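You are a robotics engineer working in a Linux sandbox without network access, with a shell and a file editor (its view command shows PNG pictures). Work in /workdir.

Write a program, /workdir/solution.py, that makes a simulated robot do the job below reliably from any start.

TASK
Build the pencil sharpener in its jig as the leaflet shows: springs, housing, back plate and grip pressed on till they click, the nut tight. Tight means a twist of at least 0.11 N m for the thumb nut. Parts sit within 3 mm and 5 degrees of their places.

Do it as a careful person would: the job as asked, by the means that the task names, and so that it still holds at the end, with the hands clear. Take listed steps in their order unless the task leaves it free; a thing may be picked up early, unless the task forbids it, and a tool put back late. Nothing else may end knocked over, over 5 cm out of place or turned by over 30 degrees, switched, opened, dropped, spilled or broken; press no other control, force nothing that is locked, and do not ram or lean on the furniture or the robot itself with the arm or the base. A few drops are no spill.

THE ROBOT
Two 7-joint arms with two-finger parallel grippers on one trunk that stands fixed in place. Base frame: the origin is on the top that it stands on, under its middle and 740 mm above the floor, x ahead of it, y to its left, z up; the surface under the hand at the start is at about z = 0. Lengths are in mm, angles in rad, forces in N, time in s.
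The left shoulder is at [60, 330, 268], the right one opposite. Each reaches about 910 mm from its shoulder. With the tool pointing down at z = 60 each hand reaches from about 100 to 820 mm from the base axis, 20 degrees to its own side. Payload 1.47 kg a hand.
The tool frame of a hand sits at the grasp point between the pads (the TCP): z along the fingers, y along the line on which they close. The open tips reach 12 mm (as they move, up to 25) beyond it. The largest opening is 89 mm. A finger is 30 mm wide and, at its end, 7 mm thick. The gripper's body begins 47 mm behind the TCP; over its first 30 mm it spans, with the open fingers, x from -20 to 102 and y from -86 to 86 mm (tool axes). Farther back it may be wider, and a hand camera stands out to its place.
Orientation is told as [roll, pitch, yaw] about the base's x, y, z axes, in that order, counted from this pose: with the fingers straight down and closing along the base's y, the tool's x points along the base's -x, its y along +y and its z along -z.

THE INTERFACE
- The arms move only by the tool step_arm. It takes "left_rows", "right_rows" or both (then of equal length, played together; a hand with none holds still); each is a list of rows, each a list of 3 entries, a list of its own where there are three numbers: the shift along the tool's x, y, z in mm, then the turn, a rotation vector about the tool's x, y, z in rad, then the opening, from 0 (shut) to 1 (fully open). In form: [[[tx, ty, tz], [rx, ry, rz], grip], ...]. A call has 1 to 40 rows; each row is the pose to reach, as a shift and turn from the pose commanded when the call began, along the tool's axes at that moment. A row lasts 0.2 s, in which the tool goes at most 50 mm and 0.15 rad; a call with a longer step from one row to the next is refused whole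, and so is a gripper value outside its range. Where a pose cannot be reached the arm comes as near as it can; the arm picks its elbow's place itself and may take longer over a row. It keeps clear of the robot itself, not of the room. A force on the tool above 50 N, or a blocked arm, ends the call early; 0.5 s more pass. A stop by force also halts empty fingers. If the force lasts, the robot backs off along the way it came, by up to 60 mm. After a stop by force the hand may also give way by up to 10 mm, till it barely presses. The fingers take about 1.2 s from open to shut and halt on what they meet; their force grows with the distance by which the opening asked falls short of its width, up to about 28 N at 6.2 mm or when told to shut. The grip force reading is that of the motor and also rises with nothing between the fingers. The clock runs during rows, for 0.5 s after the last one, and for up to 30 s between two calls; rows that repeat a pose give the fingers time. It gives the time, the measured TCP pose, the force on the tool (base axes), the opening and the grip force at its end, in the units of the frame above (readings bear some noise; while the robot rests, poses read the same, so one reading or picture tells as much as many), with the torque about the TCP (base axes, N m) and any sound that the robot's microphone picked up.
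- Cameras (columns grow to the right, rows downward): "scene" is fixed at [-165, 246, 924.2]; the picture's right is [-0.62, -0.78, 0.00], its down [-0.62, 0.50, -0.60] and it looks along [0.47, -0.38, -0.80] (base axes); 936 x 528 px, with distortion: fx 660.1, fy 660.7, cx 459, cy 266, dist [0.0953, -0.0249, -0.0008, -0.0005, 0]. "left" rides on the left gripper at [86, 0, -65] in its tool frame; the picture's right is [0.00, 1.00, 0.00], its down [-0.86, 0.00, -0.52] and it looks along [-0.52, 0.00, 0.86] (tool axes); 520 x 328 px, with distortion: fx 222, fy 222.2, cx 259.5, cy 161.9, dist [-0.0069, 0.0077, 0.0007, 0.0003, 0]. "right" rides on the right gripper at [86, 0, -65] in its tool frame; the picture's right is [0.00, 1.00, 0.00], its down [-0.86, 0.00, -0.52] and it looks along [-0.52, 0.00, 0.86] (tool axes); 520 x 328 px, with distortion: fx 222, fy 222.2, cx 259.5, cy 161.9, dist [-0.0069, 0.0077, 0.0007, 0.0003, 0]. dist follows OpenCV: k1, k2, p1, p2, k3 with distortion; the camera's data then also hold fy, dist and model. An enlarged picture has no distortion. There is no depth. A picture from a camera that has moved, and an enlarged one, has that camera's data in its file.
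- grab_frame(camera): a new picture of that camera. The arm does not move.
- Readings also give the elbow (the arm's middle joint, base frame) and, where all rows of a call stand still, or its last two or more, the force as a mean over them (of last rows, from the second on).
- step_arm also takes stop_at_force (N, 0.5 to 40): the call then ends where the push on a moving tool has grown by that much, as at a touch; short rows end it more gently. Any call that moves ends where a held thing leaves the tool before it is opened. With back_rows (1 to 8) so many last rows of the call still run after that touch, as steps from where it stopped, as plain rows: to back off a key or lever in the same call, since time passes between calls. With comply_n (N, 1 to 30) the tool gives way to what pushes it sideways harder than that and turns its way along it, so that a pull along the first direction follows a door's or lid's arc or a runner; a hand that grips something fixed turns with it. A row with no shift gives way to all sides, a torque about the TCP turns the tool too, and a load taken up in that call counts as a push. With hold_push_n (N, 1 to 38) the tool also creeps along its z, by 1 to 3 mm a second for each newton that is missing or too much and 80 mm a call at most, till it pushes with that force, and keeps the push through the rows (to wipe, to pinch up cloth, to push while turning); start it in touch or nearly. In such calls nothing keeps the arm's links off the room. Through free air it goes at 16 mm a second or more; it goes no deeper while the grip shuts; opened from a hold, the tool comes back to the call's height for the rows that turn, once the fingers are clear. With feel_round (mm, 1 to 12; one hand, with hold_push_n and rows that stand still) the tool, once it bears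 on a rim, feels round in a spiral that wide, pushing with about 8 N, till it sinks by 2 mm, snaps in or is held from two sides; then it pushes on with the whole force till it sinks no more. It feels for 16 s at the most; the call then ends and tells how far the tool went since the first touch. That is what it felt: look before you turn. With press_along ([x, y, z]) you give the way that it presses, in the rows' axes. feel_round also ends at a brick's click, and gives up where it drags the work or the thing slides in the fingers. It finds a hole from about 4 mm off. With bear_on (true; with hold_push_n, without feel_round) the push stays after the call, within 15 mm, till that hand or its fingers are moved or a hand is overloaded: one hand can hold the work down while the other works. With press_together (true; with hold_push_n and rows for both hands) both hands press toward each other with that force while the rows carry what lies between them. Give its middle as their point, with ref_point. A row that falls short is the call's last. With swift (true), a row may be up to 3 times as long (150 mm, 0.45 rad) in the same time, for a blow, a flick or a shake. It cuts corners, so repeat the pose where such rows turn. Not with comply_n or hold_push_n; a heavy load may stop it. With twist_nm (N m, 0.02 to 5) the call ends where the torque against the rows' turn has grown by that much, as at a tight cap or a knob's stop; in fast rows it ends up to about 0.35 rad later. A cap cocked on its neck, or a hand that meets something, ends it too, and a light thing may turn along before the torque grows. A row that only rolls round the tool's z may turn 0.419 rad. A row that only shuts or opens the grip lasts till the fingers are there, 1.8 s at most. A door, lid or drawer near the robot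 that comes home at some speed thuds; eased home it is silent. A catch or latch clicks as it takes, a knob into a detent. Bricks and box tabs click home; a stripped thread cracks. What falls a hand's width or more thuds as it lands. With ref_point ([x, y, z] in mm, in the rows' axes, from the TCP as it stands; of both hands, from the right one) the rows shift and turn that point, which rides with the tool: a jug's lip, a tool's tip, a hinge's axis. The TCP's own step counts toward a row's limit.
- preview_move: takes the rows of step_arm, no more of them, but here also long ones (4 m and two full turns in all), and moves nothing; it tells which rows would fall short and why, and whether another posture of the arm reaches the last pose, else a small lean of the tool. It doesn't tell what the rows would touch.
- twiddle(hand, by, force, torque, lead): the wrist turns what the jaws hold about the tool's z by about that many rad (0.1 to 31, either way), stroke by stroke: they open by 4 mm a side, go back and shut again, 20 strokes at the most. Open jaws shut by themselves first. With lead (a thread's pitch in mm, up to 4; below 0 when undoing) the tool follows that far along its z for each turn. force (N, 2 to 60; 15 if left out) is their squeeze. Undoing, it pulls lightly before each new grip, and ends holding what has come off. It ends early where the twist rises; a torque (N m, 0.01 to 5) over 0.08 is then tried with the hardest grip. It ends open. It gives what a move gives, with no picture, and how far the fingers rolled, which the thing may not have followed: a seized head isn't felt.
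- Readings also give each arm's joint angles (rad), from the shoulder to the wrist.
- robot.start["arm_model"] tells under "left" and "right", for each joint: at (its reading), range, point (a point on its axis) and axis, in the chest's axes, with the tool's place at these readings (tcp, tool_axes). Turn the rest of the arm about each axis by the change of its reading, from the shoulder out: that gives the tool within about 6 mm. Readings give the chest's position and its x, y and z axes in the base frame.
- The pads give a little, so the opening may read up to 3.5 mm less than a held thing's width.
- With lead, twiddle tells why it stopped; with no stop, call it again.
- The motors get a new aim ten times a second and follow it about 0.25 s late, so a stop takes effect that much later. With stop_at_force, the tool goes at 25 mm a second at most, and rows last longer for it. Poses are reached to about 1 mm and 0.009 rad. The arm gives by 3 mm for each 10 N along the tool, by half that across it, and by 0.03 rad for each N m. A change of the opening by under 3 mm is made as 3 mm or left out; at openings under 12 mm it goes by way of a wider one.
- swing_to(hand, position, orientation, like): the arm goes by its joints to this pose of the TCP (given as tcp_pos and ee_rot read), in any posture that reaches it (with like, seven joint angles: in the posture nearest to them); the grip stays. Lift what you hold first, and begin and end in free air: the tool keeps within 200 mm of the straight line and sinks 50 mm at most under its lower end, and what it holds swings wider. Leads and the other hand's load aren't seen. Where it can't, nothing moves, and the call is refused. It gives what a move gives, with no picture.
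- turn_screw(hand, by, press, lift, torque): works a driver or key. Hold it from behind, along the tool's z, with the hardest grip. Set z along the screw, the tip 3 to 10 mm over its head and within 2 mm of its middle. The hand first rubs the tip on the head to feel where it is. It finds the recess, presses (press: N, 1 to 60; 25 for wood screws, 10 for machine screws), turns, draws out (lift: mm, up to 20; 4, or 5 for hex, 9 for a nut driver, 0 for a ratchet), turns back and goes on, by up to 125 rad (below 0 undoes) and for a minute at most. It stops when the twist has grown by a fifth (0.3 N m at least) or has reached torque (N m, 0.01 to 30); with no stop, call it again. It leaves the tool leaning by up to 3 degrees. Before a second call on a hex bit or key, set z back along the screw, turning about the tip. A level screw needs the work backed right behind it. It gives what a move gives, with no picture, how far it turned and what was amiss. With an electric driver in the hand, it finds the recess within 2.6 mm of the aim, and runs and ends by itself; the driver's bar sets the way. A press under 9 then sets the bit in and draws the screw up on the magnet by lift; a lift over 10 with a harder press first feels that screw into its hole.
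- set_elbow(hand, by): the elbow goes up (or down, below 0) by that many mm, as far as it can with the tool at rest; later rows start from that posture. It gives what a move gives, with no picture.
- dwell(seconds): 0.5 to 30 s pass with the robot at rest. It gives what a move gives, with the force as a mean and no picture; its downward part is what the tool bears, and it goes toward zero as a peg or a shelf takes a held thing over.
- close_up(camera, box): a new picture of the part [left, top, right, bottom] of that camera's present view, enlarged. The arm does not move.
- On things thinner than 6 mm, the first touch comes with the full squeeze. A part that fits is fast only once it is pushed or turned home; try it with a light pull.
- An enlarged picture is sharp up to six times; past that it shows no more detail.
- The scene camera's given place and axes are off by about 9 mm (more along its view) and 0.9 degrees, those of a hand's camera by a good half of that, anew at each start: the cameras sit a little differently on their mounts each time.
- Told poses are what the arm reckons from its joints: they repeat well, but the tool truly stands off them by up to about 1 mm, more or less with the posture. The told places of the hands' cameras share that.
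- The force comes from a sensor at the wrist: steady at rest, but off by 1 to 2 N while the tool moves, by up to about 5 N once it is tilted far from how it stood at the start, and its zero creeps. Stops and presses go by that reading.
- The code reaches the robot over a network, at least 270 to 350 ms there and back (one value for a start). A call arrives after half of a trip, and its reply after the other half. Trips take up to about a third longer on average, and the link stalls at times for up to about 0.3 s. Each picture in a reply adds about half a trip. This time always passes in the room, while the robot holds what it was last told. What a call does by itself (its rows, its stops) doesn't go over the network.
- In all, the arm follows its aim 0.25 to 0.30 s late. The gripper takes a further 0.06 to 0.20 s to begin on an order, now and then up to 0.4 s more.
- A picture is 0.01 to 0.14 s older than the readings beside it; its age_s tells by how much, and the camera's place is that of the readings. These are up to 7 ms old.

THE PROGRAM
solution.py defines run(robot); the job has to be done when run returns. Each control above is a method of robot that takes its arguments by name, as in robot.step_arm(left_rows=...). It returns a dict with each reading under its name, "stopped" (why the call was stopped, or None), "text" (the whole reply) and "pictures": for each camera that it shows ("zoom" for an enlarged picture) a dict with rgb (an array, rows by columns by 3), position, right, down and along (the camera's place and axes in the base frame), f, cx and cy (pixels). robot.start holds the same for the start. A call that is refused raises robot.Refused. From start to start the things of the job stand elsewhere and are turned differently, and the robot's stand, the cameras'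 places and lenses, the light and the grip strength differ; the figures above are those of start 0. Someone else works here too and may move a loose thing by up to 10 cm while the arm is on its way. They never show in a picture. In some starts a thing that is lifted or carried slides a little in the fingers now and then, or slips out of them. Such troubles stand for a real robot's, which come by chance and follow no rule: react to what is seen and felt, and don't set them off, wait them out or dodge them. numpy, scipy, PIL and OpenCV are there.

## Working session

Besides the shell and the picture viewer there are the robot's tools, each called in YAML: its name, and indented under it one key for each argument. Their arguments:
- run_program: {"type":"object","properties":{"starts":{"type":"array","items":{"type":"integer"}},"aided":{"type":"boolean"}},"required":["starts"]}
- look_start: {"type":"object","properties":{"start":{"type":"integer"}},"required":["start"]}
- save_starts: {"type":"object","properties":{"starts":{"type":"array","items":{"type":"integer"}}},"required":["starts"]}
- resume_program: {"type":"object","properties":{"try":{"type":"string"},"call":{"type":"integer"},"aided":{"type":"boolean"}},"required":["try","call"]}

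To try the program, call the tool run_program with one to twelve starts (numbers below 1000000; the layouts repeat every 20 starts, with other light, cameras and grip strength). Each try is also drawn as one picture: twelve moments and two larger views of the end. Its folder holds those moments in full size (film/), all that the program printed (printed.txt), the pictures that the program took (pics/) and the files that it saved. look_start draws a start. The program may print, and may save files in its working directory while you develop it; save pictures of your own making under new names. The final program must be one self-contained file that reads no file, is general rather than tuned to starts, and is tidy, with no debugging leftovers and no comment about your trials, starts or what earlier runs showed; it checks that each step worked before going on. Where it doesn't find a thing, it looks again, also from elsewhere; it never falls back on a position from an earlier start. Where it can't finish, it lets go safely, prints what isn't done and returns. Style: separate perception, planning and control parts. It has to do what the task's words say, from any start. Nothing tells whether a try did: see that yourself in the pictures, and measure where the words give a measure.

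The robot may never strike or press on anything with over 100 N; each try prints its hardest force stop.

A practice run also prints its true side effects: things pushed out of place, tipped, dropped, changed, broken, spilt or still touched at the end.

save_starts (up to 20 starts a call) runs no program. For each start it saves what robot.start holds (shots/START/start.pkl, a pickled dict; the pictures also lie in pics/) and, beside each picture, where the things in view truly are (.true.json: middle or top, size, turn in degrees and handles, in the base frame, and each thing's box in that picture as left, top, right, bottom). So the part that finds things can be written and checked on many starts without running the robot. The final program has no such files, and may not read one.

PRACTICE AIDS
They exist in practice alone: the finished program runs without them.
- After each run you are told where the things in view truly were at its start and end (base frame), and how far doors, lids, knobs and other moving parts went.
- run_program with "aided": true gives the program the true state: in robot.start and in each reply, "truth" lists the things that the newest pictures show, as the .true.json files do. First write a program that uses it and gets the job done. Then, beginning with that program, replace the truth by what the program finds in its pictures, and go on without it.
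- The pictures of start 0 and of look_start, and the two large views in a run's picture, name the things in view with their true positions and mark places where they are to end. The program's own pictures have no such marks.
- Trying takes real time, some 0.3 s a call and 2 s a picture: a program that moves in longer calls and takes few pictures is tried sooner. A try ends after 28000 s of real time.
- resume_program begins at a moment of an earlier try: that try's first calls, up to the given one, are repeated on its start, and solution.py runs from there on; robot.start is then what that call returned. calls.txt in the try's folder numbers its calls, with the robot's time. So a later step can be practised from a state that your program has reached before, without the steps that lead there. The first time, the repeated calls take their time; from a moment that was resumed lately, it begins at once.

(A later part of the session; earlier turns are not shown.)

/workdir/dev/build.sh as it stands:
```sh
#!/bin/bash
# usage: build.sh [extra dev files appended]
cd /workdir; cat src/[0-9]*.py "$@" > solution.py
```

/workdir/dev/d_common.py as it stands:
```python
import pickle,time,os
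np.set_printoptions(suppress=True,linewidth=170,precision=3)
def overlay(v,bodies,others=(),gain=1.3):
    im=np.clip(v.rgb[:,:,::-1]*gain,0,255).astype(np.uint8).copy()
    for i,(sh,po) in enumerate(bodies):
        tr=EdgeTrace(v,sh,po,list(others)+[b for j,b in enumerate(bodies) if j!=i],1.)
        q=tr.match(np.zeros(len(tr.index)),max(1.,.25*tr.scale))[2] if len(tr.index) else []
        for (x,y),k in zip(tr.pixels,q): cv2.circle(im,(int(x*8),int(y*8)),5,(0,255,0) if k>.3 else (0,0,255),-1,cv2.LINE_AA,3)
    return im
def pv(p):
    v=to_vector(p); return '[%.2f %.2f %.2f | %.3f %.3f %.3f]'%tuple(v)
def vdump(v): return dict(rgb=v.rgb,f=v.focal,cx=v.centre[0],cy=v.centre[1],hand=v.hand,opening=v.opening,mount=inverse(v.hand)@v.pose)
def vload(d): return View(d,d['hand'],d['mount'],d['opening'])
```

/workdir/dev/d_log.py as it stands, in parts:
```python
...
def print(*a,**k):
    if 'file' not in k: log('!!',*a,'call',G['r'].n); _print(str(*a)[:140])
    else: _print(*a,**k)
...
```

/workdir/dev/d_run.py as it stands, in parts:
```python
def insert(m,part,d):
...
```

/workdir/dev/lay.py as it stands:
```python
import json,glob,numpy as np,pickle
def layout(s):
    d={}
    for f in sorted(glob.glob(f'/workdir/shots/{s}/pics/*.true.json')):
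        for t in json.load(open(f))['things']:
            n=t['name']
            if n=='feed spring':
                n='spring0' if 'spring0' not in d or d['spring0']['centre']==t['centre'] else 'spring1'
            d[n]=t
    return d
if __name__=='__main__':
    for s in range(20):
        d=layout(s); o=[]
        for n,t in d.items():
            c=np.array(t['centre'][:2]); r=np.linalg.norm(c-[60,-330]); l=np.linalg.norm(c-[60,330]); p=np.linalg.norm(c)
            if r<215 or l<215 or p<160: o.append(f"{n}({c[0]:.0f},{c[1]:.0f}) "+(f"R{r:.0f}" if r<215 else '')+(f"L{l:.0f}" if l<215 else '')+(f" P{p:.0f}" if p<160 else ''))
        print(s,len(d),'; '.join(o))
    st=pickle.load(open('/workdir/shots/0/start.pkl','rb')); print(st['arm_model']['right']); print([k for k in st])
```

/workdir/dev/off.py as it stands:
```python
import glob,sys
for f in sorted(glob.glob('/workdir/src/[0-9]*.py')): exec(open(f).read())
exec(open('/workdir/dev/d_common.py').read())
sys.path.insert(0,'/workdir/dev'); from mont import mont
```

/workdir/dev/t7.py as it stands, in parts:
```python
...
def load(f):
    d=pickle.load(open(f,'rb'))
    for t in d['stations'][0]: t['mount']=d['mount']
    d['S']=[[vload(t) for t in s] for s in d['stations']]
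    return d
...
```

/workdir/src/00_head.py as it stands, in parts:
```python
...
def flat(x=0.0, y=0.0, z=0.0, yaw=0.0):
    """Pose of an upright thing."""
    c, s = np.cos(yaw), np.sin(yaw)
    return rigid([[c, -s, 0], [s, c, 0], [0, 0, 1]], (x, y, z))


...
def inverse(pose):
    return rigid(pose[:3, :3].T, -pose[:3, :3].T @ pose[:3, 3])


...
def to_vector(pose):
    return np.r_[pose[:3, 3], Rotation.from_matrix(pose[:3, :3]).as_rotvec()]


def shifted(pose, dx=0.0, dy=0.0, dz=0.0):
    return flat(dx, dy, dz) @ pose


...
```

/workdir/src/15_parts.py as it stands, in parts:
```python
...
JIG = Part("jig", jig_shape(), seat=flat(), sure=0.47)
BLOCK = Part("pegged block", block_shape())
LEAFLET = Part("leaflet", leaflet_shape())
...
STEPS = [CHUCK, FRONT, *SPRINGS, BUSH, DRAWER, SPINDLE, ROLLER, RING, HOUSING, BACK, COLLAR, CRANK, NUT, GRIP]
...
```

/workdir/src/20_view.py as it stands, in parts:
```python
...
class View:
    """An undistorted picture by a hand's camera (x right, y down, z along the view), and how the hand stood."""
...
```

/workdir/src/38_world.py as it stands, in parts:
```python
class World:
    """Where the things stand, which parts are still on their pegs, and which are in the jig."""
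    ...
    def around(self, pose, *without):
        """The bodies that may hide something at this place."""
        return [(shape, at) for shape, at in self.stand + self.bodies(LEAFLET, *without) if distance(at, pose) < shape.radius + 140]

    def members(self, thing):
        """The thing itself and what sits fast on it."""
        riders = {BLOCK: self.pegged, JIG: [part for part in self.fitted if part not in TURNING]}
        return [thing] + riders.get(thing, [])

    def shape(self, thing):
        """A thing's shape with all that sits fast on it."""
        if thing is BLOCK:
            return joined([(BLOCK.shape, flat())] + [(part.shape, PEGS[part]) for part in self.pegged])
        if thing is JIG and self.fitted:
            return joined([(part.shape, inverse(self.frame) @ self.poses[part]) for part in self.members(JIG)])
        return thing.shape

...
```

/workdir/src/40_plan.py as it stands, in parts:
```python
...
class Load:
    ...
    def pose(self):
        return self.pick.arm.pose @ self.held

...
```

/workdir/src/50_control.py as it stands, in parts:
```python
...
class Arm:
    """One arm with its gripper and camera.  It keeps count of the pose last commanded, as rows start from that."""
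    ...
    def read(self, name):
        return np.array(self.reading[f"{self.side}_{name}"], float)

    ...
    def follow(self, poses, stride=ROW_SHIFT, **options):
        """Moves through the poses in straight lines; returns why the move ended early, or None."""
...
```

```bash
cd /workdir && awk '/== fit the bush/,/saved after fit the bush/' runs/032_start12/log.txt | grep -v "locate_jig" | cut -c1-200; awk '/== fit the collar/,0' runs/032_start12/log.txt | cut -c1-400 | head -40
```

```text
== fit the bush call 205 t 301.0 real 433 cpu 29 pics 59
   approach right FETCH [131.08   1.26  67.73   0.05   0.3 ] w16 c0.9 J[ 1.26 -0.76  0.02  3.13  0.01  1.07 -0.04] t314.2
  055 locate bush 0.82 [0.9 0.5 -0.1|-0.000 -0.000 0.000] True truth[-0.2 -0.1 -0.2] yaw -123.0 tilt 0
  056 locate bush 0.82 [-0.1 -0.3 -0.0|0.000 -0.000 0.000] True truth[-0.1  0.2 -0.2] yaw -123.0 tilt 0
  057 locate_held bush 0.85 [0.1 -0.2 0.1|0.000 -0.019 -0.000] vs grasp [0.4 0.1 -0.3|-0.001 0.020 -0.002]  truth[-0.3 -0.7 -0.3] yaw -126.0 tilt 0
   grasp w 14.7 now 14.7 F[ 0.2 -0.4  0.2]
  058 locate_held bush 0.87 [0.1 0.0 -0.0|0.000 -0.008 -0.000] vs grasp [0.6 0.1 -0.4|-0.001 0.028 -0.002]  truth[-0.2 -1.   0. ] yaw -126.0 tilt 0
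   # 224 step_arm stopped in row 1 (right hand): touch 
   set_down [317.54   0.95  67.    -1.21   0.3 ]
   approach right fit [311.7    0.97  64.11  -0.97  -0.  ] w16 c0.2 J[ 0.92 -0.2   0.05  2.8   0.02  0.53  0.95] t343.3
  059 locate bush 0.84 [-0.5 0.1 -0.0|-0.000 0.000 0.000] True truth[-0.3  0.3 -0.3] yaw 144.0 tilt 0
  060 locate bush 0.84 [0.2 0.1 -0.0|-0.000 0.000 0.000] True truth[-0.5  0.2 -0.2] yaw 144.0 tilt 0
  061 locate_held bush 0.81 [0.1 -0.6 -0.1|-0.006 0.005 0.000] vs grasp [0.3 0.0 -0.1|0.004 -0.008 -0.001]  truth[-0.2  0.7 -0.1] yaw 144.0 tilt 0
   grasp w 15.6 now 15.6 F[ 0.3 -0.1  0.3]
  062 locate_held bush 0.78 [-0.1 -0.1 -0.1|-0.003 0.003 0.000] vs grasp [0.3 0.0 -0.2|0.004 -0.011 -0.001]  truth[ 0.6 -0.2  0.1] yaw -171.0 tilt 0
  063 locate_held bush 0.70 [-0.1 -0.0 -0.2|-0.003 0.002 0.000] vs grasp [0.2 -0.0 -0.3|0.004 -0.015 -0.001]  truth[-0.3  0.1 -0.1] yaw -171.0 tilt 0
  065 locate_fitted front plate 0.75 [0.0 -0.1 -0.0|-0.000 0.000 -0.002] seat [-0.5 0.0 -0.0|-0.000 0.000 0.002]  truth[ 0.1  0.2 -0.2] yaw -90.0 tilt 0
   line_up 48 [0.4 -0.2 0.0|-0.002 0.003 -0.004]
   feel_down [0.2 -0.0 8.0|-0.002 0.003 -0.004] F[ 0.5 -0.4 -0.1] w15.6
  066 locate_held bush 0.84 [-0.1 -0.1 -0.0|-0.001 0.001 0.000] vs grasp [0.3 -0.0 -0.4|0.004 -0.016 -0.001]  truth[ 0.2  0.3 -0.2] yaw -171.0 tilt 0
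  068 locate_fitted front plate 0.75 [0.1 -0.1 0.0|0.000 0.000 -0.003] seat [-0.4 -0.0 -0.0|-0.000 0.000 -0.002]  truth[0.2 0.1 0.2] yaw -90.0 tilt 0
   line_up 8 [-0.0 -0.0 -0.6|-0.002 -0.004 0.001]
   # 256 step_arm stopped in row 1 (right hand): touch 
   # 259 step_arm stopped in row 1 (right hand): touch 
   # 263 step_arm stopped in row 1 (right hand): touch 
   # 266 step_arm stopped in row 1 (right hand): touch 
   # 271 step_arm stopped in row 1 (right hand): touch 
   # 276 step_arm stopped in row 1 (right hand): touch 
   # 281 step_arm stopped in row 1 (right hand): touch 
   # 286 step_arm stopped in row 1 (right hand): touch 
   # 289 step_arm stopped in row 1 (right hand): touch 
!! Setback in 'fit the bush': the bush catches on something. call 289
  069 locate_held bush 0.38 [-0.5 -0.6 -0.1|-0.008 0.008 0.000] vs grasp [0.8 0.0 -0.3|0.004 -0.027 -0.001]  truth[-0.7  1.   1.2] yaw -161.0 tilt 15
  070 locate_held bush 0.45 [0.1 0.2 -0.1|-0.015 0.015 0.000] vs grasp [-0.1 -0.0 -0.2|0.004 -0.048 -0.001]  truth[-0.6 -0.1  1.4] yaw -161.0 tilt 15
  072 locate_fitted front plate 0.75 [-0.0 0.0 -0.0|-0.000 0.000 0.004] seat [-0.4 -0.0 -0.1|-0.000 0.000 0.002]  truth[-0.1  0.5  0.2] yaw -90.0 tilt 0
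   line_up 48 [-0.1 0.4 0.3|0.001 0.001 0.002]
   feel_down [0.1 -0.5 7.6|0.001 0.001 0.002] F[ 0.5 -0.3 -0.1] w15.3
  073 locate_held bush 0.54 [0.1 0.0 -0.0|-0.011 0.011 0.000] vs grasp [-0.7 -0.0 -0.1|0.004 -0.063 -0.001]  truth[-0.8 -0.9  1.4] yaw -160.0 tilt 12
  075 locate_fitted front plate 0.74 [0.1 -0.1 -0.0|-0.000 0.000 0.001] seat [-0.3 -0.1 -0.1|-0.000 0.000 0.004]  truth[-0.4  0.2  0. ] yaw -90.0 tilt 0
   line_up 8 [-0.0 -0.2 0.1|-0.006 -0.002 -0.004]
   # 308 step_arm stopped in row 1 (right hand): touch 
   # 313 step_arm stopped in row 1 (right hand): touch 
   feel_down [-0.9 0.2 2.8|-0.007 -0.002 -0.002] F[ 0.4 -0.4  0.6] w14.7
  076 locate_fitted bush 0.58 [0.7 1.2 -0.0|-0.000 0.000 0.000] seat [0.9 1.6 -0.0|-0.000 0.000 -0.002]  truth[-0.6 -0.6  2.1] yaw -159.0 tilt 20
  077 seated bush 0.58 [0.7 1.2 -0.0|-0.000 0.000 0.000] seat [0.9 1.6 -0.0|-0.000 0.000 -0.002] True truth[-0.6 -0.6  2.1] yaw -159.0 tilt 20
== saved after fit the bush call 317
== fit the collar call 521 t 725.8 real 979 cpu 44 pics 133
   # 525 preview right hand would fall short: row 6, 7, 8 (row 6: the arm would meet the robot's body; short by 15.0 mm and 0.0 rad; no clear posture reaches the last pose from here)
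   # 528 preview right hand would fall short: row 6, 7, 8 (row 6: the arm would meet the robot's body; short by 20.0 mm and 0.0 rad; no clear posture reaches the last pose from here)
   # 531 preview right hand would fall short: row 6, 7, 8 (row 6: the arm would meet the robot's body; short by 18.0 mm and 0.0 rad; no clear posture reaches the last pose from here)
   calibrate left [6.2 -1.8 16.0|-0.007 -0.007 0.005] jig [246.4 -170.2 0.2|0.000 0.000 -0.001]
   # 557 swing_to REFUSED it found no way there; nothing moved
!! Setback in 'fit the collar': the left arm refused a move: it found no way there; nothing moved. call 557
  148 spot collar 0.80 [134.8 -285.7 0.4|0.000 0.000 -0.000]  
   survey missing [] t794.8
   # 575 swing_to REFUSED it found no way there; nothing moved
!! Setback in 'fit the collar': the left arm refused a move: it found no way there; nothing moved. call 575
  149 spot collar 0.80 [134.5 -285.7 0.4|0.000 0.000 0.000]  
   survey missing [] t813.9
   # 590 swing_to REFUSED it found no way there; nothing moved
!! Setback in 'fit the collar': the left arm refused a move: it found no way there; nothing moved. call 590
  150 spot collar 0.80 [134.7 -285.8 0.4|0.000 0.000 -0.000]  
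   survey missing [] t831.5
   # 605 swing_to REFUSED it found no way there; nothing moved
!! Setback in 'fit the collar': the left arm refused a move: it found no way there; nothing moved. call 605
  151 spot collar 0.80 [134.6 -285.4 0.4|0.000 0.000 0.000]  
   survey missing [] t849.1
   # 620 swing_to REFUSED it found no way there; nothing moved
!! Setback in 'fit the collar': the left arm refused a move: it found no way there; nothing moved. call 620
  152 spot collar 0.80 [134.3 -285.3 0.4|0.000 0.000 0.000]  
   survey missing [] t868.1
   # 635 swing_to REFUSED it found no way there; nothing moved
!! Setback in 'fit the collar': the left arm refused a move: it found no way there; nothing moved. call 635
  153 spot collar 0.79 [135.0 -285.6 0.4|0.000 0.000 0.000]  
   survey missing [] t887.9
   # 650 swing_to REFUSED it found no way there; nothing moved
!! Setback in 'fit the collar': the left arm refused a move: it found no way there; nothing moved. call 650
!! Stopped: can't fit the collar call 652
== end call 652 t 902.9 real 1168 cpu 56 pics 175
```

```bash
cd /workdir && cat dev/mont.py; cat dev/fake.py; awk '/== fit the spindle/,/saved after fit the spindle/' runs/032_start12/log.txt | cut -c1-200; grep -n "==" runs/032_start12/log.txt | cut -c1-100 | head -30
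```

```text
import sys,cv2,numpy as np,glob
def mont(ims,out,cols=3,scale=1.0,gain=1.0,labels=None):
    h=max(i.shape[0] for i in ims); w=max(i.shape[1] for i in ims)
    L=[]
    for k,i in enumerate(ims):
        c=np.zeros((h,w,3),np.uint8); c[:i.shape[0],:i.shape[1]]=np.clip(i*gain,0,255)
        if scale!=1: c=cv2.resize(c,None,fx=scale,fy=scale,interpolation=cv2.INTER_AREA if scale<1 else cv2.INTER_CUBIC)
        cv2.putText(c,str(labels[k]) if labels else str(k),(3,14),0,.45,(0,255,255),1)
        L.append(c)
    while len(L)%cols: L.append(np.zeros_like(L[0]))
    cv2.imwrite(out,np.vstack([np.hstack(L[i:i+cols]) for i in range(0,len(L),cols)]))
if __name__=='__main__':
    out=sys.argv[1]; cols=int(sys.argv[2]); sc=float(sys.argv[3]); f=sys.argv[4:]
    mont([cv2.imread(x) for x in f],out,cols,sc,labels=[x.split('/')[-1][:-4] for x in f])
# offline kinematic test of the planner + job logic
exec(open('/workdir/dev/t7.py').read().split("def tints")[0])
import lay,traceback
TR[RING]=('ring gear',np.pi/4,0)
def truth_of(s):
    T=dict(lay.layout(s)); J=None
    for f in glob.glob(f'runs/03[01]_start{s}/a.pkl'):
        d=pickle.load(open(f,'rb')); T.update(d['truth']); J=d.get('jig',J)
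    if J is None:
        J=pickle.load(open('dev/jigs.pkl','rb')).get(s) if os.path.exists('dev/jigs.pkl') else None
    P={p:tpose(T,p) for p in TR}; t=T['leaflet']; P[LEAFLET]=flat(*t['centre'][:2],.4,np.radians(t['yaw']+90)); P[JIG]=J
    return P
class Fake:
    class Refused(Exception): pass
    def __init__(s,k):
        s.start=pickle.load(open(f'shots/{k}/start.pkl','rb')); s.r=dict(s.start,stopped=None); s.n=0; s.t=0
        s.K={n:Kinematics(s.start['arm_model'][n],s.start['chest position']) for n in('left','right')}; s.width=None; s.held=False
    def pose(s,n): return rigid(Rotation.from_euler('xyz',s.r[n+'_ee_rot']).as_matrix(),s.r[n+'_tcp_pos'])
    def set(s,n,p):
        s.r=dict(s.r,stopped=None,heard=None); s.r[n+'_tcp_pos']=p[:3,3]; s.r[n+'_ee_rot']=Rotation.from_matrix(p[:3,:3]).as_euler('xyz'); s.n+=1
    def step_arm(s,**a):
        n='left' if 'left_rows' in a else 'right'; rows=a[n+'_rows']; assert 1<=len(rows)<=40; r=rows[-1]
        d=np.linalg.norm(np.diff([[0,0,0]]+[q[0] for q in rows],axis=0),axis=1); assert d.max()<50
        s.t+=1+(max(d.sum()/25,.2*len(rows)) if 'stop_at_force' in a else .2*len(rows))
        s.set(n,s.pose(n)@from_vector(np.r_[r[0]*TOOL_AXES,r[1]*TOOL_AXES])); w=r[2]*88.8
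        s.r[n+'_grip_width']=max(w,s.width or 0) if w==0 else w
        if w>0 and s.held: s.width=None
        s.held=w==0
        if len(rows)==2 and rows[0]==rows[1]: s.r['heard']='snap'
        return s.r
    def swing_to(s,hand,position,orientation,like):
        s.set(hand,rigid(Rotation.from_euler('xyz',orientation).as_matrix(),position)); s.t+=3
        if like is None: print('   no like',position)
        else: s.r[hand+'_joint angles']=like
        return s.r
    def preview_move(s,**a): return dict(text='every row is in reach')
    def twiddle(s,**a): return dict(s.r,stopped='torque asked for')
def test(k):
    P=truth_of(k)
    if P[JIG] is None: print(k,'no jig'); return
    r=Fake(k); j=Job(r); W=j.world; log=[]; t0=time.time()
    class V:
        def __init__(s,a): s.hand=a.pose
    Arm.picture=lambda a,box: V(a)
    def survey(things,near,stations=9):
        j.use(j.builder); c=W.cells(); j.travel_to_any(j.builder,j.planner.viewpoints(c,np.exp(-np.linalg.norm(c[:,:2]-near[:2,3],axis=1)/150)),0)
        for t in things:
            if P.get(t) is not None: W.put(t,W.last_seen.get(t,P[t]))
            else: log.append('?'+t.name)
        return [t for t in things if t not in W.poses]
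    j.survey=survey
    globals()['find_leaflet']=lambda v,f: Fit(P[LEAFLET],1.)
    globals()['calibrate']=lambda v,sh,p,o,m: (log.append('cal%d'%len(v)),(Fit(p,1.),m))[1]
    W.locate=lambda *a: True; W.locate_jig=W.locate_fitted=lambda *a: None; W.seated=lambda *a: True
    W.locate_held=lambda p,g,h,v: Fit(h,1.); A=iter([1.,-.5]+[0.]*99); W.locate_crank=lambda v: next(A)
    g0=j.grasp
    def grasp(pk):
        r.width=pk.grasp.width; g=pk.grasp; po=polar(pk.arm.base,pk.hand(W.poses[pk.part]))
        if not pk.to_fit or pk.cost>.79: log.append(f"{pk.part.name}:{'fit' if pk.to_fit else 'FETCH'} {pk.arm.side[0]} r{po[0]:.0f} t{po[3]:.1f} l{g.lean} w{g.width} c{pk.cost:.1f}")
        g0(pk)
    j.grasp=grasp
    for name,step in j.todo:
        try: j.persist(name,step)
        except Stuck as e:
            log.append('STUCK '+str(e)); p=[p for p in STEPS if name=='fit the '+p.name]
            if p: W.lift(p[0]); W.fitted.append(p[0]); W.put(p[0],W.frame@p[0].seat); j.load=None; j.arm.load_width=None
    print(k,'calls',r.n,'t',round(r.t),'cpu',round(time.time()-t0),'|',' | '.join(log),flush=True)
if __name__=='__main__':
    for k in sys.argv[1:]: test(int(k))
== fit the spindle call 343 t 482.1 real 656 cpu 34 pics 84
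   approach right fit [239.93   0.09 135.86   1.39  -0.  ] w8 c0.3 J[ 0.1  -0.74 -0.01  2.94 -0.01  0.94 -1.39] t490.4
  087 locate pegged block 0.81 [0.2 -0.5 -0.1|-0.000 -0.000 -0.002] True truth[0.6 0.3 6.1] yaw -95.0 tilt 0
  088 locate spindle 0.69 [0.2 0.0 -0.1|-0.000 -0.000 -0.007] True truth[ 0.8  0.1 -1. ] yaw -95.0 tilt 0
  089 locate spindle 0.72 [0.1 0.2 -0.2|-0.000 -0.000 0.021] True truth[ 0.5  0.3 -0.7] yaw -95.0 tilt 0
  090 locate_held spindle 0.69 [0.4 -0.4 -0.3|0.006 0.003 -0.023] vs grasp [0.8 -0.1 -0.3|0.005 0.003 0.001]  truth[ 0.3  0.7 -0.4] yaw -95.0 tilt 0
   grasp w 8.1 now 8.1 F[ 0.6 -0.4  0. ]
  091 locate_held spindle 0.55 [0.1 -0.1 -0.3|0.003 0.004 0.007] vs grasp [1.2 -0.4 -0.6|0.008 0.006 0.007]  truth[ 0.6 -0.1 -0. ] yaw -170.0 tilt 0
  092 locate_held spindle 0.64 [-0.0 -0.1 -0.4|-0.001 0.005 0.001] vs grasp [1.5 -0.4 -1.0|0.007 0.012 0.008]  truth[ 1.7 -1.   0. ] yaw -171.0 tilt 0
  093 locate_jig jig 0.57 [-0.2 -0.1 -0.0|-0.000 0.000 0.002]  
  094 locate_fitted bush 0.66 [1.1 0.9 -0.0|-0.000 0.000 0.000] seat [2.0 2.4 -0.0|-0.000 0.000 -0.002]  truth[-0.9 -1.3  2.5] yaw -158.0 tilt 20
   line_up 14 [0.2 -0.1 0.4|0.002 0.000 0.000]
   # 366 step_arm stopped in row 1 (right hand): touch 
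   feel_down [0.3 0.3 -0.5|0.005 -0.002 0.000] F[ 0.6 -0.8  0.6] w8.1
  095 locate_fitted spindle 0.69 [1.6 0.6 0.0|-0.000 -0.001 0.155] seat [0.0 -1.2 0.0|-0.000 -0.001 0.155]  truth[ 0.4  0.5 -0.7] yaw -169.0 tilt 0
  096 seated spindle 0.69 [1.6 0.6 0.0|-0.000 -0.001 0.155] seat [0.0 -1.2 0.0|-0.000 -0.001 0.155] True truth[ 0.4  0.5 -0.7] yaw -169.0 tilt 0
== saved after fit the spindle call 370
1:== find the jig call 0 t 0.0 real 0 cpu 0 pics 0
5:== saved after find the jig call 48
6:== find the parts call 48 t 80.0 real 84 cpu 11 pics 13
20:== saved after find the parts call 66
21:== fit the chuck call 66 t 111.3 real 151 cpu 25 pics 25
43:== saved after fit the chuck call 113
44:== fit the front plate call 113 t 177.2 real 253 cpu 26 pics 36
58:== saved after fit the front plate call 140
59:== fit the spring 1 call 140 t 215.8 real 320 cpu 27 pics 43
77:== saved after fit the spring 1 call 172
78:== fit the spring 2 call 172 t 258.2 real 382 cpu 28 pics 51
96:== saved after fit the spring 2 call 205
97:== fit the bush call 205 t 301.0 real 433 cpu 29 pics 59
146:== saved after fit the bush call 317
147:== fit the drawer call 317 t 448.0 real 613 cpu 33 pics 77
162:== saved after fit the drawer call 343
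163:== fit the spindle call 343 t 482.1 real 656 cpu 34 pics 84
179:== saved after fit the spindle call 370
180:== fit the roller call 370 t 520.0 real 706 cpu 35 pics 92
196:== saved after fit the roller call 398
197:== fit the ring gear call 398 t 554.9 real 754 cpu 36 pics 101
221:== saved after fit the ring gear call 446
222:== fit the housing call 446 t 624.9 real 840 cpu 38 pics 113
245:== saved after fit the housing call 485
246:== fit the back plate call 485 t 677.7 real 910 cpu 41 pics 123
269:== saved after fit the back plate call 521
270:== fit the collar call 521 t 725.8 real 979 cpu 44 pics 133
302:== end call 652 t 902.9 real 1168 cpu 56 pics 175
```

```bash
cd /workdir && cat > dev/show.py <<'EOF'
"""show.py run k1 k2 ... : overlays of logged measurements"""
exec(open('/workdir/dev/off.py').read())
ALL=[JIG,BLOCK,LEAFLET]+STEPS; BY={p.name:p for p in ALL}
def wload(W,S):
    W.poses={BY[n]:v for n,v in S['poses'].items()}; W.last_seen={BY[n]:v for n,v in S['last_seen'].items()}; W.pegged=[BY[n] for n in S['pegged']]; W.fitted=[BY[n] for n in S['fitted']]; W.table=S['table']
def unpack(d): return View(dict(rgb=cv2.imdecode(d['png'],1),f=d['f'],cx=d['cx'],cy=d['cy']),d['hand'],d['mount'],d['opening'])
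def mload(run,k):
    M=pickle.load(open('/workdir/runs/%s/m/%03d.pkl'%(run,k),'rb')); M['V']=[unpack(d) for d in M['views']]; M['W']=World([(60,-330),(60,330)]); wload(M['W'],M['S']); M['P']=BY[M['part']]; return M
def tile(ims,cols=2,name='/workdir/pics/o.png'):
    h,w=ims[0].shape[:2]; ims=[cv2.resize(i,(w,h)) for i in ims]
    while len(ims)%cols: ims.append(ims[0]*0)
    cv2.imwrite(name,np.vstack([np.hstack(ims[i:i+cols]) for i in range(0,len(ims),cols)]))
if __name__=='__main__':
    ims=[]
    for k in sys.argv[2:]:
        M=mload(sys.argv[1],int(k)); W=M['W']; P=M['P']
        for v in M['V'][-1:]: ims.append(overlay(v,[(W.shape(P),M['pose'])],W.around(M['pose'],*W.members(P))))
    tile(ims)
EOF
python dev/show.py 032_start12 66 68 69 77 && python -c "
import cv2;print(cv2.imread('pics/o.png').shape)"
```

```text
(654, 1040, 3)
```

View /workdir/pics/o.png

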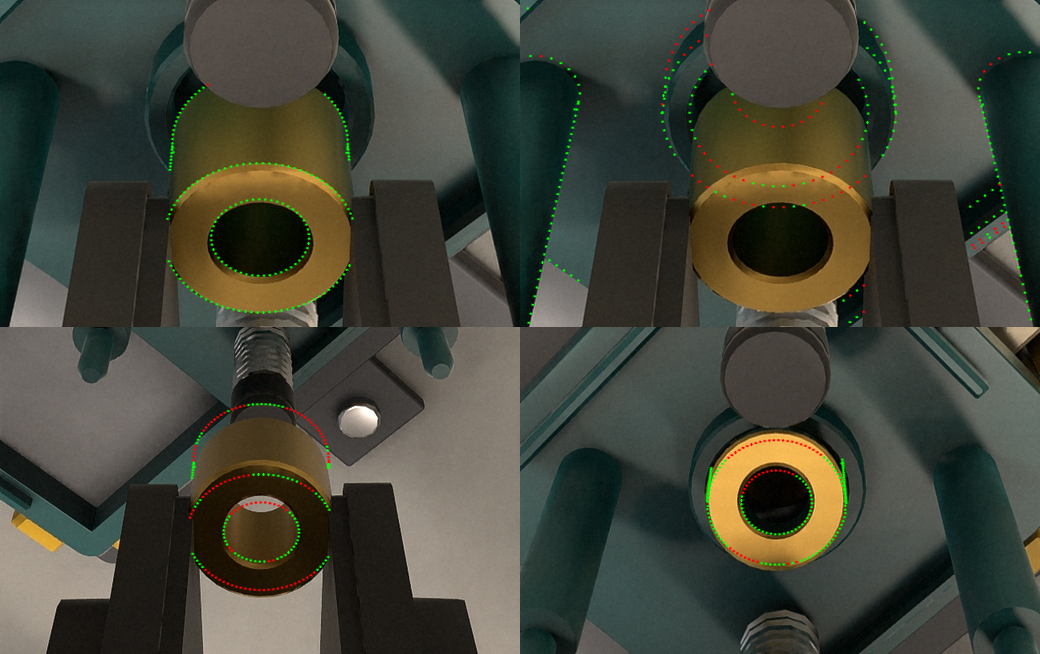

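```bash
cd /workdir && sed -n 197,245p runs/032_start12/log.txt | grep -v locate_jig | cut -c1-180; grep -c . runs/032_start12/calls.txt; sed -n 250,292p runs/032_start12/calls.txt | tr '\n' ';'
```

```text
== fit the ring gear call 398 t 554.9 real 754 cpu 36 pics 101
   approach right FETCH [109.55  -0.7   60.69   0.05   0.3 ] w42 c0.9 J[-0.13 -1.1  -0.87  3.16 -0.72  1.35  0.48] t568.4
  108 locate ring gear 0.65 [-0.6 0.1 -0.2|0.000 0.000 -0.001] True truth[ 0.2  0.6 -0.2] yaw -55.0 tilt 0
  109 locate ring gear 0.62 [0.2 0.0 -0.1|0.000 0.000 -0.002] True truth[ 0.5  0.6 -0.1] yaw -55.0 tilt 0
  110 locate_held ring gear 0.61 [0.0 0.6 -0.1|0.004 0.005 0.004] vs grasp [-0.3 0.2 -0.6|-0.001 -0.008 0.000]  truth[0.3 0.1 0. ] yaw -55.0 tilt 0
   grasp w 40.5 now 40.5 F[ 0.6 -0.2  0.2]
  111 locate_held ring gear 0.55 [-0.1 0.0 0.1|-0.006 -0.010 -0.001] vs grasp [0.1 0.1 -0.6|0.000 0.004 -0.001]  truth[1.  0.1 0.3] yaw -55.0 tilt 0
   # 418 step_arm stopped in row 1 (right hand): touch 
   set_down [316.15  -0.26  64.4   -0.4    0.3 ]
   approach right fit [320.34  -0.26  57.02  -0.7   -0.  ] w42 c0.2 J[-0.27 -0.14  0.    2.78  0.    0.51  0.69] t598.4
  112 locate ring gear 0.67 [0.6 -0.3 -0.2|-0.000 -0.000 0.006] True truth[ 0.1 -0.2 -0.2] yaw -55.0 tilt 0
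  113 locate ring gear 0.63 [-0.3 0.1 -0.2|-0.000 -0.000 -0.000] True truth[ 0.4 -0.4  0.1] yaw -55.0 tilt 0
  114 locate_held ring gear 0.63 [-0.4 0.2 -0.4|0.002 0.002 -0.001] vs grasp [0.2 0.0 -0.7|0.001 -0.002 -0.003]  truth[ 0.7 -0.7  0.5] yaw -55.0 tilt 0
   grasp w 41.7 now 41.7 F[ 0.2 -0.3  0. ]
  115 locate_held ring gear 0.60 [-0.2 0.1 -0.2|-0.003 -0.004 -0.002] vs grasp [0.5 0.1 -0.8|0.001 0.003 -0.005]  truth[ 0.6 -0.1  0.3] yaw -45.0 tilt 0
  116 locate_held ring gear 0.57 [-0.0 0.2 -0.2|0.006 0.006 0.000] vs grasp [0.4 0.0 -1.0|0.001 -0.006 -0.005]  truth[ 0.2 -0.5  0.8] yaw -45.0 tilt 0
  118 locate_fitted front plate 0.60 [0.3 0.3 0.0|0.000 -0.000 0.002] seat [0.1 0.3 -0.0|-0.000 0.000 0.001]  truth[-0.2  0.3  0.3] yaw -90.0 tilt 0
   line_up 14 [0.1 -0.2 0.1|-0.002 0.002 0.002]
   # 441 step_arm stopped in row 1 (right hand): touch 
   feel_down [-0.0 -0.4 -0.4|-0.002 0.002 0.002] F[-0.1 -0.5  1.1] w41.7
  119 locate_fitted spindle 0.72 [-0.6 -0.1 0.0|0.003 0.004 -0.220] seat [-0.3 -0.8 0.0|0.001 0.001 0.191]  truth[ 0.   0.3 -0.7] yaw -170.0 tilt 0
  120 locate_fitted ring gear 0.62 [-0.1 -0.1 -0.0|0.000 0.000 0.004] seat [0.4 0.4 -0.0|0.000 0.000 0.007]  truth[0.6 0.2 0.3] yaw -45.0 tilt 0
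  121 seated ring gear 0.62 [-0.1 -0.1 -0.0|0.000 0.000 0.004] seat [0.4 0.4 -0.0|0.000 0.000 0.007] True truth[0.6 0.2 0.3] yaw -45.0 tilt 0
== saved after fit the ring gear call 446
== fit the housing call 446 t 624.9 real 840 cpu 38 pics 113
   approach right fit [617.61   1.18  98.57  -1.72  -0.  ] w58 c0.4 J[ 1.16  0.63  0.02  1.54 -0.01  0.97  1.73] t634.4
  122 locate housing 0.88 [0.7 -0.1 -0.3|-0.000 -0.000 0.003] True truth[-0.3  0.1 -0.1] yaw -121.0 tilt 0
  123 locate housing 0.89 [-0.1 0.2 -0.1|-0.000 -0.000 -0.000] True truth[-0.3 -0.2  0.1] yaw -121.0 tilt 0
  124 locate_held housing 0.89 [0.0 -0.2 0.1|-0.000 -0.001 0.002] vs grasp [0.4 -0.0 -0.4|0.002 0.003 0.001]  truth[-0.2  0.1 -0.1] yaw -121.0 tilt 0
   grasp w 57.9 now 57.9 F[ 0.5 -0.4 -0.1]
  125 locate_held housing 0.94 [-0.0 -0.0 -0.0|0.000 0.000 -0.001] vs grasp [0.4 -0.0 -0.4|0.002 0.003 0.000]  truth[-0.   0.  -0.2] yaw -90.0 tilt 0
  126 locate_held housing 0.93 [0.0 -0.0 0.0|-0.000 -0.000 -0.000] vs grasp [0.4 -0.0 -0.3|0.002 0.003 -0.000]  truth[-0.   0.4  0.4] yaw -90.0 tilt 0
  128 locate_fitted front plate 0.42 [-0.1 -0.0 0.1|-0.000 0.000 0.004] seat [0.0 0.2 0.0|-0.000 0.000 0.005]  truth[ 0.9 -0.   0.6] yaw -90.0 tilt 0
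   line_up 56 [-0.2 -0.1 0.6|-0.002 0.004 0.001]
   feel_down [0.2 0.1 8.1|-0.002 0.004 0.001] F[ 0.6 -0.2 -0.4] w57.9
  129 locate_held housing 0.82 [0.1 -0.0 -0.0|-0.000 -0.001 0.001] vs grasp [0.4 -0.0 -0.4|0.003 0.004 0.000]  truth[-0.1  0.  -0.6] yaw -90.0 tilt 0
  131 locate_fitted front plate 0.39 [0.2 -0.1 0.0|0.000 -0.000 0.004] seat [0.2 0.1 0.1|-0.000 0.000 0.009]  truth[ 0.5 -0.3  0.5] yaw -90.0 tilt 0
   line_up 8 [-0.2 0.4 -0.3|0.009 -0.005 -0.000]
   # 475 step_arm stopped in row 1 (right hand): touch 
   feel_down [-0.4 0.3 2.1|-0.003 -0.004 -0.000] F[ 0.3 -0.2  0.9] w57.9
   # 479 step_arm None snap
   press True z88.3
  132 locate_fitted spindle 0.70 [0.0 0.1 0.0|-0.002 0.002 -0.261] seat [-0.3 -0.8 0.0|-0.001 0.003 0.179]  truth[-0.1  0.7 -0.4] yaw -170.0 tilt 0
  133 locate_fitted housing 0.81 [-1.0 -0.2 0.1|0.000 0.000 -0.000] seat [-0.1 0.1 0.1|-0.000 0.000 0.008]  truth[ 0.8 -0.2  0.4] yaw -90.0 tilt 0
  134 seated housing 0.81 [-1.0 -0.2 0.1|0.000 0.000 -0.000] seat [-0.1 0.1 0.1|-0.000 0.000 0.008] True truth[ 0.8 -0.2  0.4] yaw -90.0 tilt 0
== saved after fit the housing call 485
645
250 366.6 s step_arm;251 366.9 s close_up;252 367.3 s close_up;253 369.3 s step_arm;254 370.5 s step_arm;255 371.8 s step_arm;256 373.1 s step_arm;257 374.2 s step_arm;258 375.4 s step_arm;259 376.8 s step_arm;260 377.9 s step_arm;261 379.1 s step_arm;262 380.3 s step_arm;263 381.8 s step_arm;264 382.8 s step_arm;265 384.1 s step_arm;266 385.4 s step_arm;267 386.4 s step_arm;268 387.7 s step_arm;269 388.9 s step_arm;270 390.2 s step_arm;271 391.4 s step_arm;272 392.5 s step_arm;273 393.7 s step_arm;274 395.1 s step_arm;275 396.4 s step_arm;276 397.7 s step_arm;277 398.8 s step_arm;278 400.0 s step_arm;279 401.2 s step_arm;280 402.5 s step_arm;281 403.8 s step_arm;282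 404.9 s step_arm;283 406.1 s step_arm;284 407.3 s step_arm;285 408.6 s step_arm;286 409.9 s step_arm;287 410.9 s step_arm;288 412.1 s step_arm;289 413.5 s step_arm;290 416.7 s step_arm;291 418.0 s step_arm;292 419.1 s swing_to;
```

```bash
cd /workdir && cat > dev/e1.py <<'EOF'


import pickle
np.set_printoptions(suppress=True,linewidth=200,precision=2)
def run(robot):
    S=pickle.load(open('/workdir/runs/032_start12/st_301.0.pkl','rb'))
    class R:
        start=S['start']; Refused=robot.Refused
        def __getattr__(s,k): return getattr(robot,k)
    a=Arm(R(),'right'); a.reading=robot.start; a.aim=a.pose; a.grip=0.; a.mount=S['arms']['right']['mount']; p0=a.pose
    def tr(rep): return [(t['centre'],t.get('tilt')) for t in rep.get('truth',[]) if t['name'] in('bush',)]
    print(a.pose[:3,3],a.read('ft_force'),S['W']['poses']['front plate'][:3,3])
    for i in range(5):
        a.follow([shifted(a.aim,dz=-1.4)]*2)
        rep=robot.close_up(camera='right',box=[200,100,320,176])
        print(to_vector(inverse(p0)@a.pose)[:3],p0[:3,:3].T@a.read('ft_force'),p0[:3,:3].T@a.read('ft_torque'),a.opening,tr(rep))
EOF
ls runs/032_start12/st_*; dev/build.sh dev/e1.py
```

```text
runs/032_start12/st_111.3.pkl
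runs/032_start12/st_177.2.pkl
runs/032_start12/st_215.8.pkl
runs/032_start12/st_258.2.pkl
runs/032_start12/st_301.0.pkl
runs/032_start12/st_448.0.pkl
runs/032_start12/st_482.1.pkl
runs/032_start12/st_520.0.pkl
runs/032_start12/st_554.9.pkl
runs/032_start12/st_624.9.pkl
runs/032_start12/st_677.7.pkl
runs/032_start12/st_725.8.pkl
runs/032_start12/st_80.0.pkl
```

resume_program:
  try: "032_start12"
  call: 255
  aided: true

```text
start 12: the program ran to its end; ended at 380 s after 10 calls; force stops 0; side effects: cs bush is still touched; picture: runs/033_start12/film.png
truly, at the start (base frame, mm): chuck middle [95.0, -82.0, 23.0], turned -69.0 degrees; front plate middle [197.0, 123.0, 29.0], turned -73.0 degrees; bush middle [102.0, -201.0, 7.0], turned -123.0 degrees; spindle middle [299.0, -312.0, 44.0], turned -95.0 degrees; fluted roller middle [294.0, -363.0, 26.0], turned -95.0 degrees; ring gear middle [148.0, -403.0, 4.0], turned -55.0 degrees; clear drawer middle [189.0, -55.0, 27.0], turned -88.0 degrees; collar middle [135.0, -285.0, 4.0], turned -92.0 degrees; crank middle [208.0, -493.0, 12.0], turned -87.0 degrees; feed spring middle [290.0, -408.0, 27.0], turned -95.0 degrees; feed spring middle [286.0, -453.0, 27.0], turned -95.0 degrees; housing middle [297.0, 240.0, 26.0], turned -121.0 degrees; back plate middle [320.0, -42.0, 6.0], turned 11.0 degrees; thumb nut middle [73.0, -432.0, 7.0], turned -121.0 degrees; crank grip middle [159.0, -502.0, 13.0], turned -58.0 degrees; leaflet middle [489.0, -76.0, 133.0], turned -95.0 degrees
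truly, at the end (base frame, mm): chuck middle [254.0, -171.0, 33.0], turned -90.0 degrees; front plate middle [219.0, -170.0, 52.0], turned -90.0 degrees; bush middle [245.0, -170.0, 38.0], turned -171.0 degrees; spindle middle [299.0, -312.0, 44.0], turned -95.0 degrees; fluted roller middle [294.0, -363.0, 26.0], turned -95.0 degrees; ring gear middle [148.0, -403.0, 4.0], turned -55.0 degrees; clear drawer middle [189.0, -55.0, 27.0], turned -88.0 degrees; collar middle [135.0, -285.0, 4.0], turned -92.0 degrees; crank middle [208.0, -493.0, 12.0], turned -87.0 degrees; feed spring middle [262.0, -154.0, 46.0], turned -118.0 degrees; feed spring middle [229.0, -187.0, 46.0], turned -111.0 degrees; housing middle [297.0, 240.0, 26.0], turned -121.0 degrees; back plate middle [320.0, -42.0, 6.0], turned 11.0 degrees; pegged block middle [293.0, -378.0, 12.0], turned -95.0 degrees; leaflet middle [489.0, -76.0, 133.0], turned -95.0 degrees
[ 237.2 -178.6   71.9] [-0.1 -0.3  0.1] [ 245.37 -170.06   23.15]
[ 0.56 -0.56 -1.3 ] [ 0.35  0.35 -0.1 ] [-0.06  0.03  0.01] 15.6 [([245.0, -170.0, 44.0], 0)]
[ 0.34 -0.35 -2.4 ] [-0.14  0.42  0.  ] [-0.06 -0.01  0.  ] 15.6 [([245.0, -170.0, 43.0], 0)]
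[ 0.62 -0.49 -4.6 ] [-0.21  0.5  -0.2 ] [-0.07 -0.03  0.  ] 15.6 [([245.0, -170.0, 41.0], 0)]
[ 0.54 -0.41 -5.5 ] [-0.07  0.78 -0.4 ] [-0.13  0.    0.01] 15.6 [([245.0, -170.0, 40.0], 0)]
[ 0.04 -0.2  -6.9 ] [-0.21  0.5  -0.4 ] [-0.08 -0.02  0.01] 15.6 [([245.0, -170.0, 38.0], 0)]
```

```bash
cd /workdir && python - <<'EOF'
s=open('dev/e1.py').read()
s=s[:s.index("    for i in range(5)")]+'''    for i in range(3):
        st=a.follow([shifted(p0,dz=-6.5)],stop_at_force=5)
        rep=robot.close_up(camera='right',box=[200,100,320,176])
        print(str(st)[:200],to_vector(inverse(p0)@a.pose),p0[:3,:3].T@a.read('ft_force'),p0[:3,:3].T@a.read('ft_torque'),a.opening,tr(rep))
        a.follow([p0@flat(0,0,1)])
'''
open('dev/e1.py','w').write(s)
EOF
dev/build.sh dev/e1.py
```

```text
(no output)
```

resume_program:
  try: "032_start12"
  call: 255
  aided: true

```text
start 12: the program ran to its end; ended at 381 s after 9 calls; force stops 0; side effects: cs bush is still touched; picture: runs/034_start12/film.png
truly, at the start (base frame, mm): chuck middle [95.0, -82.0, 23.0], turned -69.0 degrees; front plate middle [197.0, 123.0, 29.0], turned -73.0 degrees; bush middle [102.0, -201.0, 7.0], turned -123.0 degrees; spindle middle [299.0, -312.0, 44.0], turned -95.0 degrees; fluted roller middle [294.0, -363.0, 26.0], turned -95.0 degrees; ring gear middle [148.0, -403.0, 4.0], turned -55.0 degrees; clear drawer middle [189.0, -55.0, 27.0], turned -88.0 degrees; collar middle [135.0, -285.0, 4.0], turned -92.0 degrees; crank middle [208.0, -493.0, 12.0], turned -87.0 degrees; feed spring middle [290.0, -408.0, 27.0], turned -95.0 degrees; feed spring middle [286.0, -453.0, 27.0], turned -95.0 degrees; housing middle [297.0, 240.0, 26.0], turned -121.0 degrees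; back plate middle [320.0, -42.0, 6.0], turned 11.0 degrees; thumb nut middle [73.0, -432.0, 7.0], turned -121.0 degrees; crank grip middle [159.0, -502.0, 13.0], turned -58.0 degrees; leaflet middle [489.0, -76.0, 133.0], turned -95.0 degrees
truly, at the end (base frame, mm): chuck middle [254.0, -170.0, 33.0], turned -89.0 degrees; front plate middle [220.0, -170.0, 52.0], turned -90.0 degrees; bush middle [245.0, -170.0, 47.0], turned -168.0 degrees; spindle middle [299.0, -312.0, 44.0], turned -95.0 degrees; fluted roller middle [294.0, -363.0, 26.0], turned -95.0 degrees; ring gear middle [148.0, -403.0, 4.0], turned -55.0 degrees; clear drawer middle [189.0, -55.0, 27.0], turned -88.0 degrees; collar middle [135.0, -285.0, 4.0], turned -92.0 degrees; crank middle [208.0, -493.0, 12.0], turned -87.0 degrees; feed spring middle [262.0, -153.0, 46.0], turned -117.0 degrees; feed spring middle [229.0, -187.0, 46.0], turned -111.0 degrees; housing middle [297.0, 240.0, 26.0], turned -121.0 degrees; back plate middle [320.0, -42.0, 6.0], turned 11.0 degrees; thumb nut middle [73.0, -432.0, 7.0], turned -121.0 degrees; pegged block middle [293.0, -378.0, 12.0], turned -95.0 degrees; leaflet middle [489.0, -76.0, 133.0], turned -95.0 degrees
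[ 237.2 -178.6   71.9] [-0.1 -0.3  0.1] [ 245.37 -170.06   23.15]
stopped in row 1 (right hand): the force on the tool changed by as much as was asked; the commanded pose now lies on the row's line, as far along as the tool got [ 0.13 -0.42 -2.8   0.    0.    0.  ] [-0.21  0.35 -0.3 ] [-0.06 -0.04  0.01] 15.6 [([245.0, -170.0, 43.0], 7)]
stopped in row 1 (right hand): the force on the tool changed by as much as was asked; the commanded pose now lies on the row's line, as far along as the tool got [ 0.06 -0.2  -3.9   0.    0.    0.  ] [-0.35  1.48  0.3 ] [-0.03  0.01  0.  ] 15.6 [([245.0, -171.0, 42.0], 10)]
stopped in row 1 (right hand): the force on the tool changed by as much as was asked; the commanded pose now lies on the row's line, as far along as the tool got [-0.51  0.08 -4.   -0.    0.    0.  ] [0.07 0.64 0.4 ] [-0.09  0.02  0.  ] 15.6 [([245.0, -170.0, 42.0], 11)]
```

```bash
cd /workdir && python - <<'EOF'
s=open('dev/e1.py').read()
s=s[:s.index("    for i in range(3)")]+'''    F=open('log.txt','w')
    for dx,dy in [(0,0),(0,0),(0,.7),(.7,0),(0,-.7),(-.7,0),(.6,.6),(.6,-.6),(-.6,-.6),(-.6,.6),(1.2,0),(0,1.2),(0,-1.2),(-1.2,0),(0,0)]:
        q=p0@flat(dx,dy,0)
        a.follow([q@flat(0,0,2),q])
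        st=a.follow([shifted(q,dz=-5.5)],stride=.4,stop_at_force=1.5)
        rep=robot.close_up(camera='right',box=[200,100,320,176])
        print(dx,dy,bool(st),to_vector(inverse(p0)@a.pose)[:3],p0[:3,:3].T@a.read('ft_force'),a.opening,tr(rep)[0][1],file=F)
        a.follow([q])
'''
open('dev/e1.py','w').write(s)
EOF
dev/build.sh dev/e1.py
```

```text
(no output)
```

resume_program:
  try: "032_start12"
  call: 255
  aided: true

```text
start 12: the program ran to its end; ended at 457 s after 60 calls; force stops 0; side effects: cs bush is still touched; picture: runs/035_start12/film.png
truly, at the start (base frame, mm): chuck middle [95.0, -82.0, 23.0], turned -69.0 degrees; front plate middle [197.0, 123.0, 29.0], turned -73.0 degrees; bush middle [102.0, -201.0, 7.0], turned -123.0 degrees; spindle middle [299.0, -312.0, 44.0], turned -95.0 degrees; fluted roller middle [294.0, -363.0, 26.0], turned -95.0 degrees; ring gear middle [148.0, -403.0, 4.0], turned -55.0 degrees; clear drawer middle [189.0, -55.0, 27.0], turned -88.0 degrees; collar middle [135.0, -285.0, 4.0], turned -92.0 degrees; crank middle [208.0, -493.0, 12.0], turned -87.0 degrees; feed spring middle [290.0, -408.0, 27.0], turned -95.0 degrees; feed spring middle [286.0, -453.0, 27.0], turned -95.0 degrees; housing middle [297.0, 240.0, 26.0], turned -121.0 degrees; back plate middle [320.0, -42.0, 6.0], turned 11.0 degrees; thumb nut middle [73.0, -432.0, 7.0], turned -121.0 degrees; crank grip middle [159.0, -502.0, 13.0], turned -58.0 degrees; leaflet middle [489.0, -76.0, 133.0], turned -95.0 degrees
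truly, at the end (base frame, mm): chuck middle [254.0, -170.0, 33.0], turned -90.0 degrees; front plate middle [220.0, -170.0, 52.0], turned -90.0 degrees; bush middle [245.0, -170.0, 45.0], turned -169.0 degrees; spindle middle [299.0, -312.0, 44.0], turned -95.0 degrees; fluted roller middle [294.0, -363.0, 26.0], turned -95.0 degrees; ring gear middle [148.0, -403.0, 4.0], turned -55.0 degrees; clear drawer middle [189.0, -55.0, 27.0], turned -88.0 degrees; collar middle [135.0, -285.0, 4.0], turned -92.0 degrees; crank middle [208.0, -493.0, 12.0], turned -87.0 degrees; feed spring middle [262.0, -154.0, 46.0], turned -118.0 degrees; feed spring middle [229.0, -187.0, 46.0], turned -111.0 degrees; housing middle [297.0, 240.0, 26.0], turned -121.0 degrees; back plate middle [320.0, -42.0, 6.0], turned 11.0 degrees; thumb nut middle [73.0, -432.0, 7.0], turned -121.0 degrees; pegged block middle [293.0, -378.0, 12.0], turned -95.0 degrees; leaflet middle [489.0, -76.0, 133.0], turned -95.0 degrees
[ 237.2 -178.6   71.9] [-0.1 -0.3  0.1] [ 245.37 -170.06   23.15]
```

```bash
cd /workdir && cat runs/035_start12/log.txt
```

```text
0 0 False [ 0.33  0.22 -6.  ] [ 0.14  0.28 -0.1 ] 15.6 0
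0 0 True [ 0.06 -0.49 -2.4 ] [0.14 0.42 0.3 ] 15.6 0
0 0.7 False [ 0.33  0.51 -5.4 ] [ 0.28  0.71 -0.3 ] 15.6 0
0.7 0 True [ 0.77  0.08 -2.5 ] [0.28 0.28 0.3 ] 15.6 1
0 -0.7 True [ 0.2  -0.77 -2.4 ] [0.07 0.49 0.1 ] 15.6 1
-0.7 0 False [-0.09 -0.06 -4.9 ] [-0.    0.28 -0.3 ] 15.6 1
0.6 0.6 False [ 0.76  0.65 -5.3 ] [-0.14  0.57 -0.6 ] 15.6 1
0.6 -0.6 True [ 0.91 -0.77 -2.61] [ 0.07  0.64 -0.2 ] 15.6 1
-0.6 -0.6 True [-0.29 -0.56 -2.3 ] [0.43 0.42 0.4 ] 15.6 0
-0.6 0.6 False [-0.87  0.44 -5.9 ] [-0.14  0.57 -0.2 ] 15.6 0
1.2 0 True [ 1.62 -0.07 -2.51] [-0.21  0.49  0.5 ] 15.6 0
0 1.2 True [ 0.13  1.28 -2.3 ] [0.28 0.42 0.4 ] 15.6 0
0 -1.2 True [ 0.27 -1.27 -2.3 ] [0.   0.42 0.4 ] 15.6 0
-1.2 0 True [-0.86 -0.14 -2.7 ] [-0.    0.71 -0.6 ] 15.6 0
0 0 True [ 0.41 -0.14 -2.5 ] [0.21 0.35 0.2 ] 15.6 1
```

```bash
cd /workdir && cat dev/lay.py; python - <<'EOF'
import sys; sys.path.insert(0,'dev')
import lay,numpy as np
for s in range(20):
    T=dict(lay.layout(s)); L=[]
    for n,t in T.items():
        for b,nm in(((60,-330),'R'),((60,330),'L'),((0,0),'T')):
            d=np.array(t['centre'][:2])-b; r=np.hypot(*d)
            if r<(128 if nm!='T' else 135): L.append(f"{n.split()[-1]} {nm}{r:.0f}@{np.arctan2(d[1],d[0]):.1f}")
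    print(s,len(T),' | '.join(L))
EOF
```

```text
import json,glob,numpy as np,pickle
def layout(s):
    d={}
    for f in sorted(glob.glob(f'/workdir/shots/{s}/pics/*.true.json')):
        for t in json.load(open(f))['things']:
            n=t['name']
            if n=='feed spring':
                n='spring0' if 'spring0' not in d or d['spring0']['centre']==t['centre'] else 'spring1'
            d[n]=t
    return d
if __name__=='__main__':
    for s in range(20):
        d=layout(s); o=[]
        for n,t in d.items():
            c=np.array(t['centre'][:2]); r=np.linalg.norm(c-[60,-330]); l=np.linalg.norm(c-[60,330]); p=np.linalg.norm(c)
            if r<215 or l<215 or p<160: o.append(f"{n}({c[0]:.0f},{c[1]:.0f}) "+(f"R{r:.0f}" if r<215 else '')+(f"L{l:.0f}" if l<215 else '')+(f" P{p:.0f}" if p<160 else ''))
        print(s,len(d),'; '.join(o))
    st=pickle.load(open('/workdir/shots/0/start.pkl','rb')); print(st['arm_model']['right']); print([k for k in st])
0 16 
1 16 gear R128@1.0
2 16 crank R122@-0.9
3 16 bush L108@-0.7 | crank T97@1.9
4 16 drawer T132@-0.3 | collar R127@0.0 | crank R117@-1.1
5 16 gear R125@0.9 | nut R93@-0.7
6 16 chuck T131@-0.5 | bush R113@1.0 | drawer T115@0.1 | crank R97@-1.4
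7 16 gear R108@1.5 | grip R98@-0.6
8 15 gear R116@0.8
9 16 chuck T131@-0.3 | bush R87@0.7
10 16 gear R113@-0.3
11 15 collar R120@0.6
12 16 chuck T125@-0.7 | gear R114@-0.7 | collar R87@0.5 | nut R103@-1.4
13 15 
14 16 chuck T131@-0.2
15 15 collar R123@0.8
16 16 chuck T133@-0.4 | bush R86@0.6
17 16 crank R98@-1.0
18 16 bush R110@1.3 | gear R121@-0.5 | drawer T113@-0.0 | collar R91@0.0
19 16 collar R120@0.9 | crank R99@0.0 | nut R113@-0.8
```

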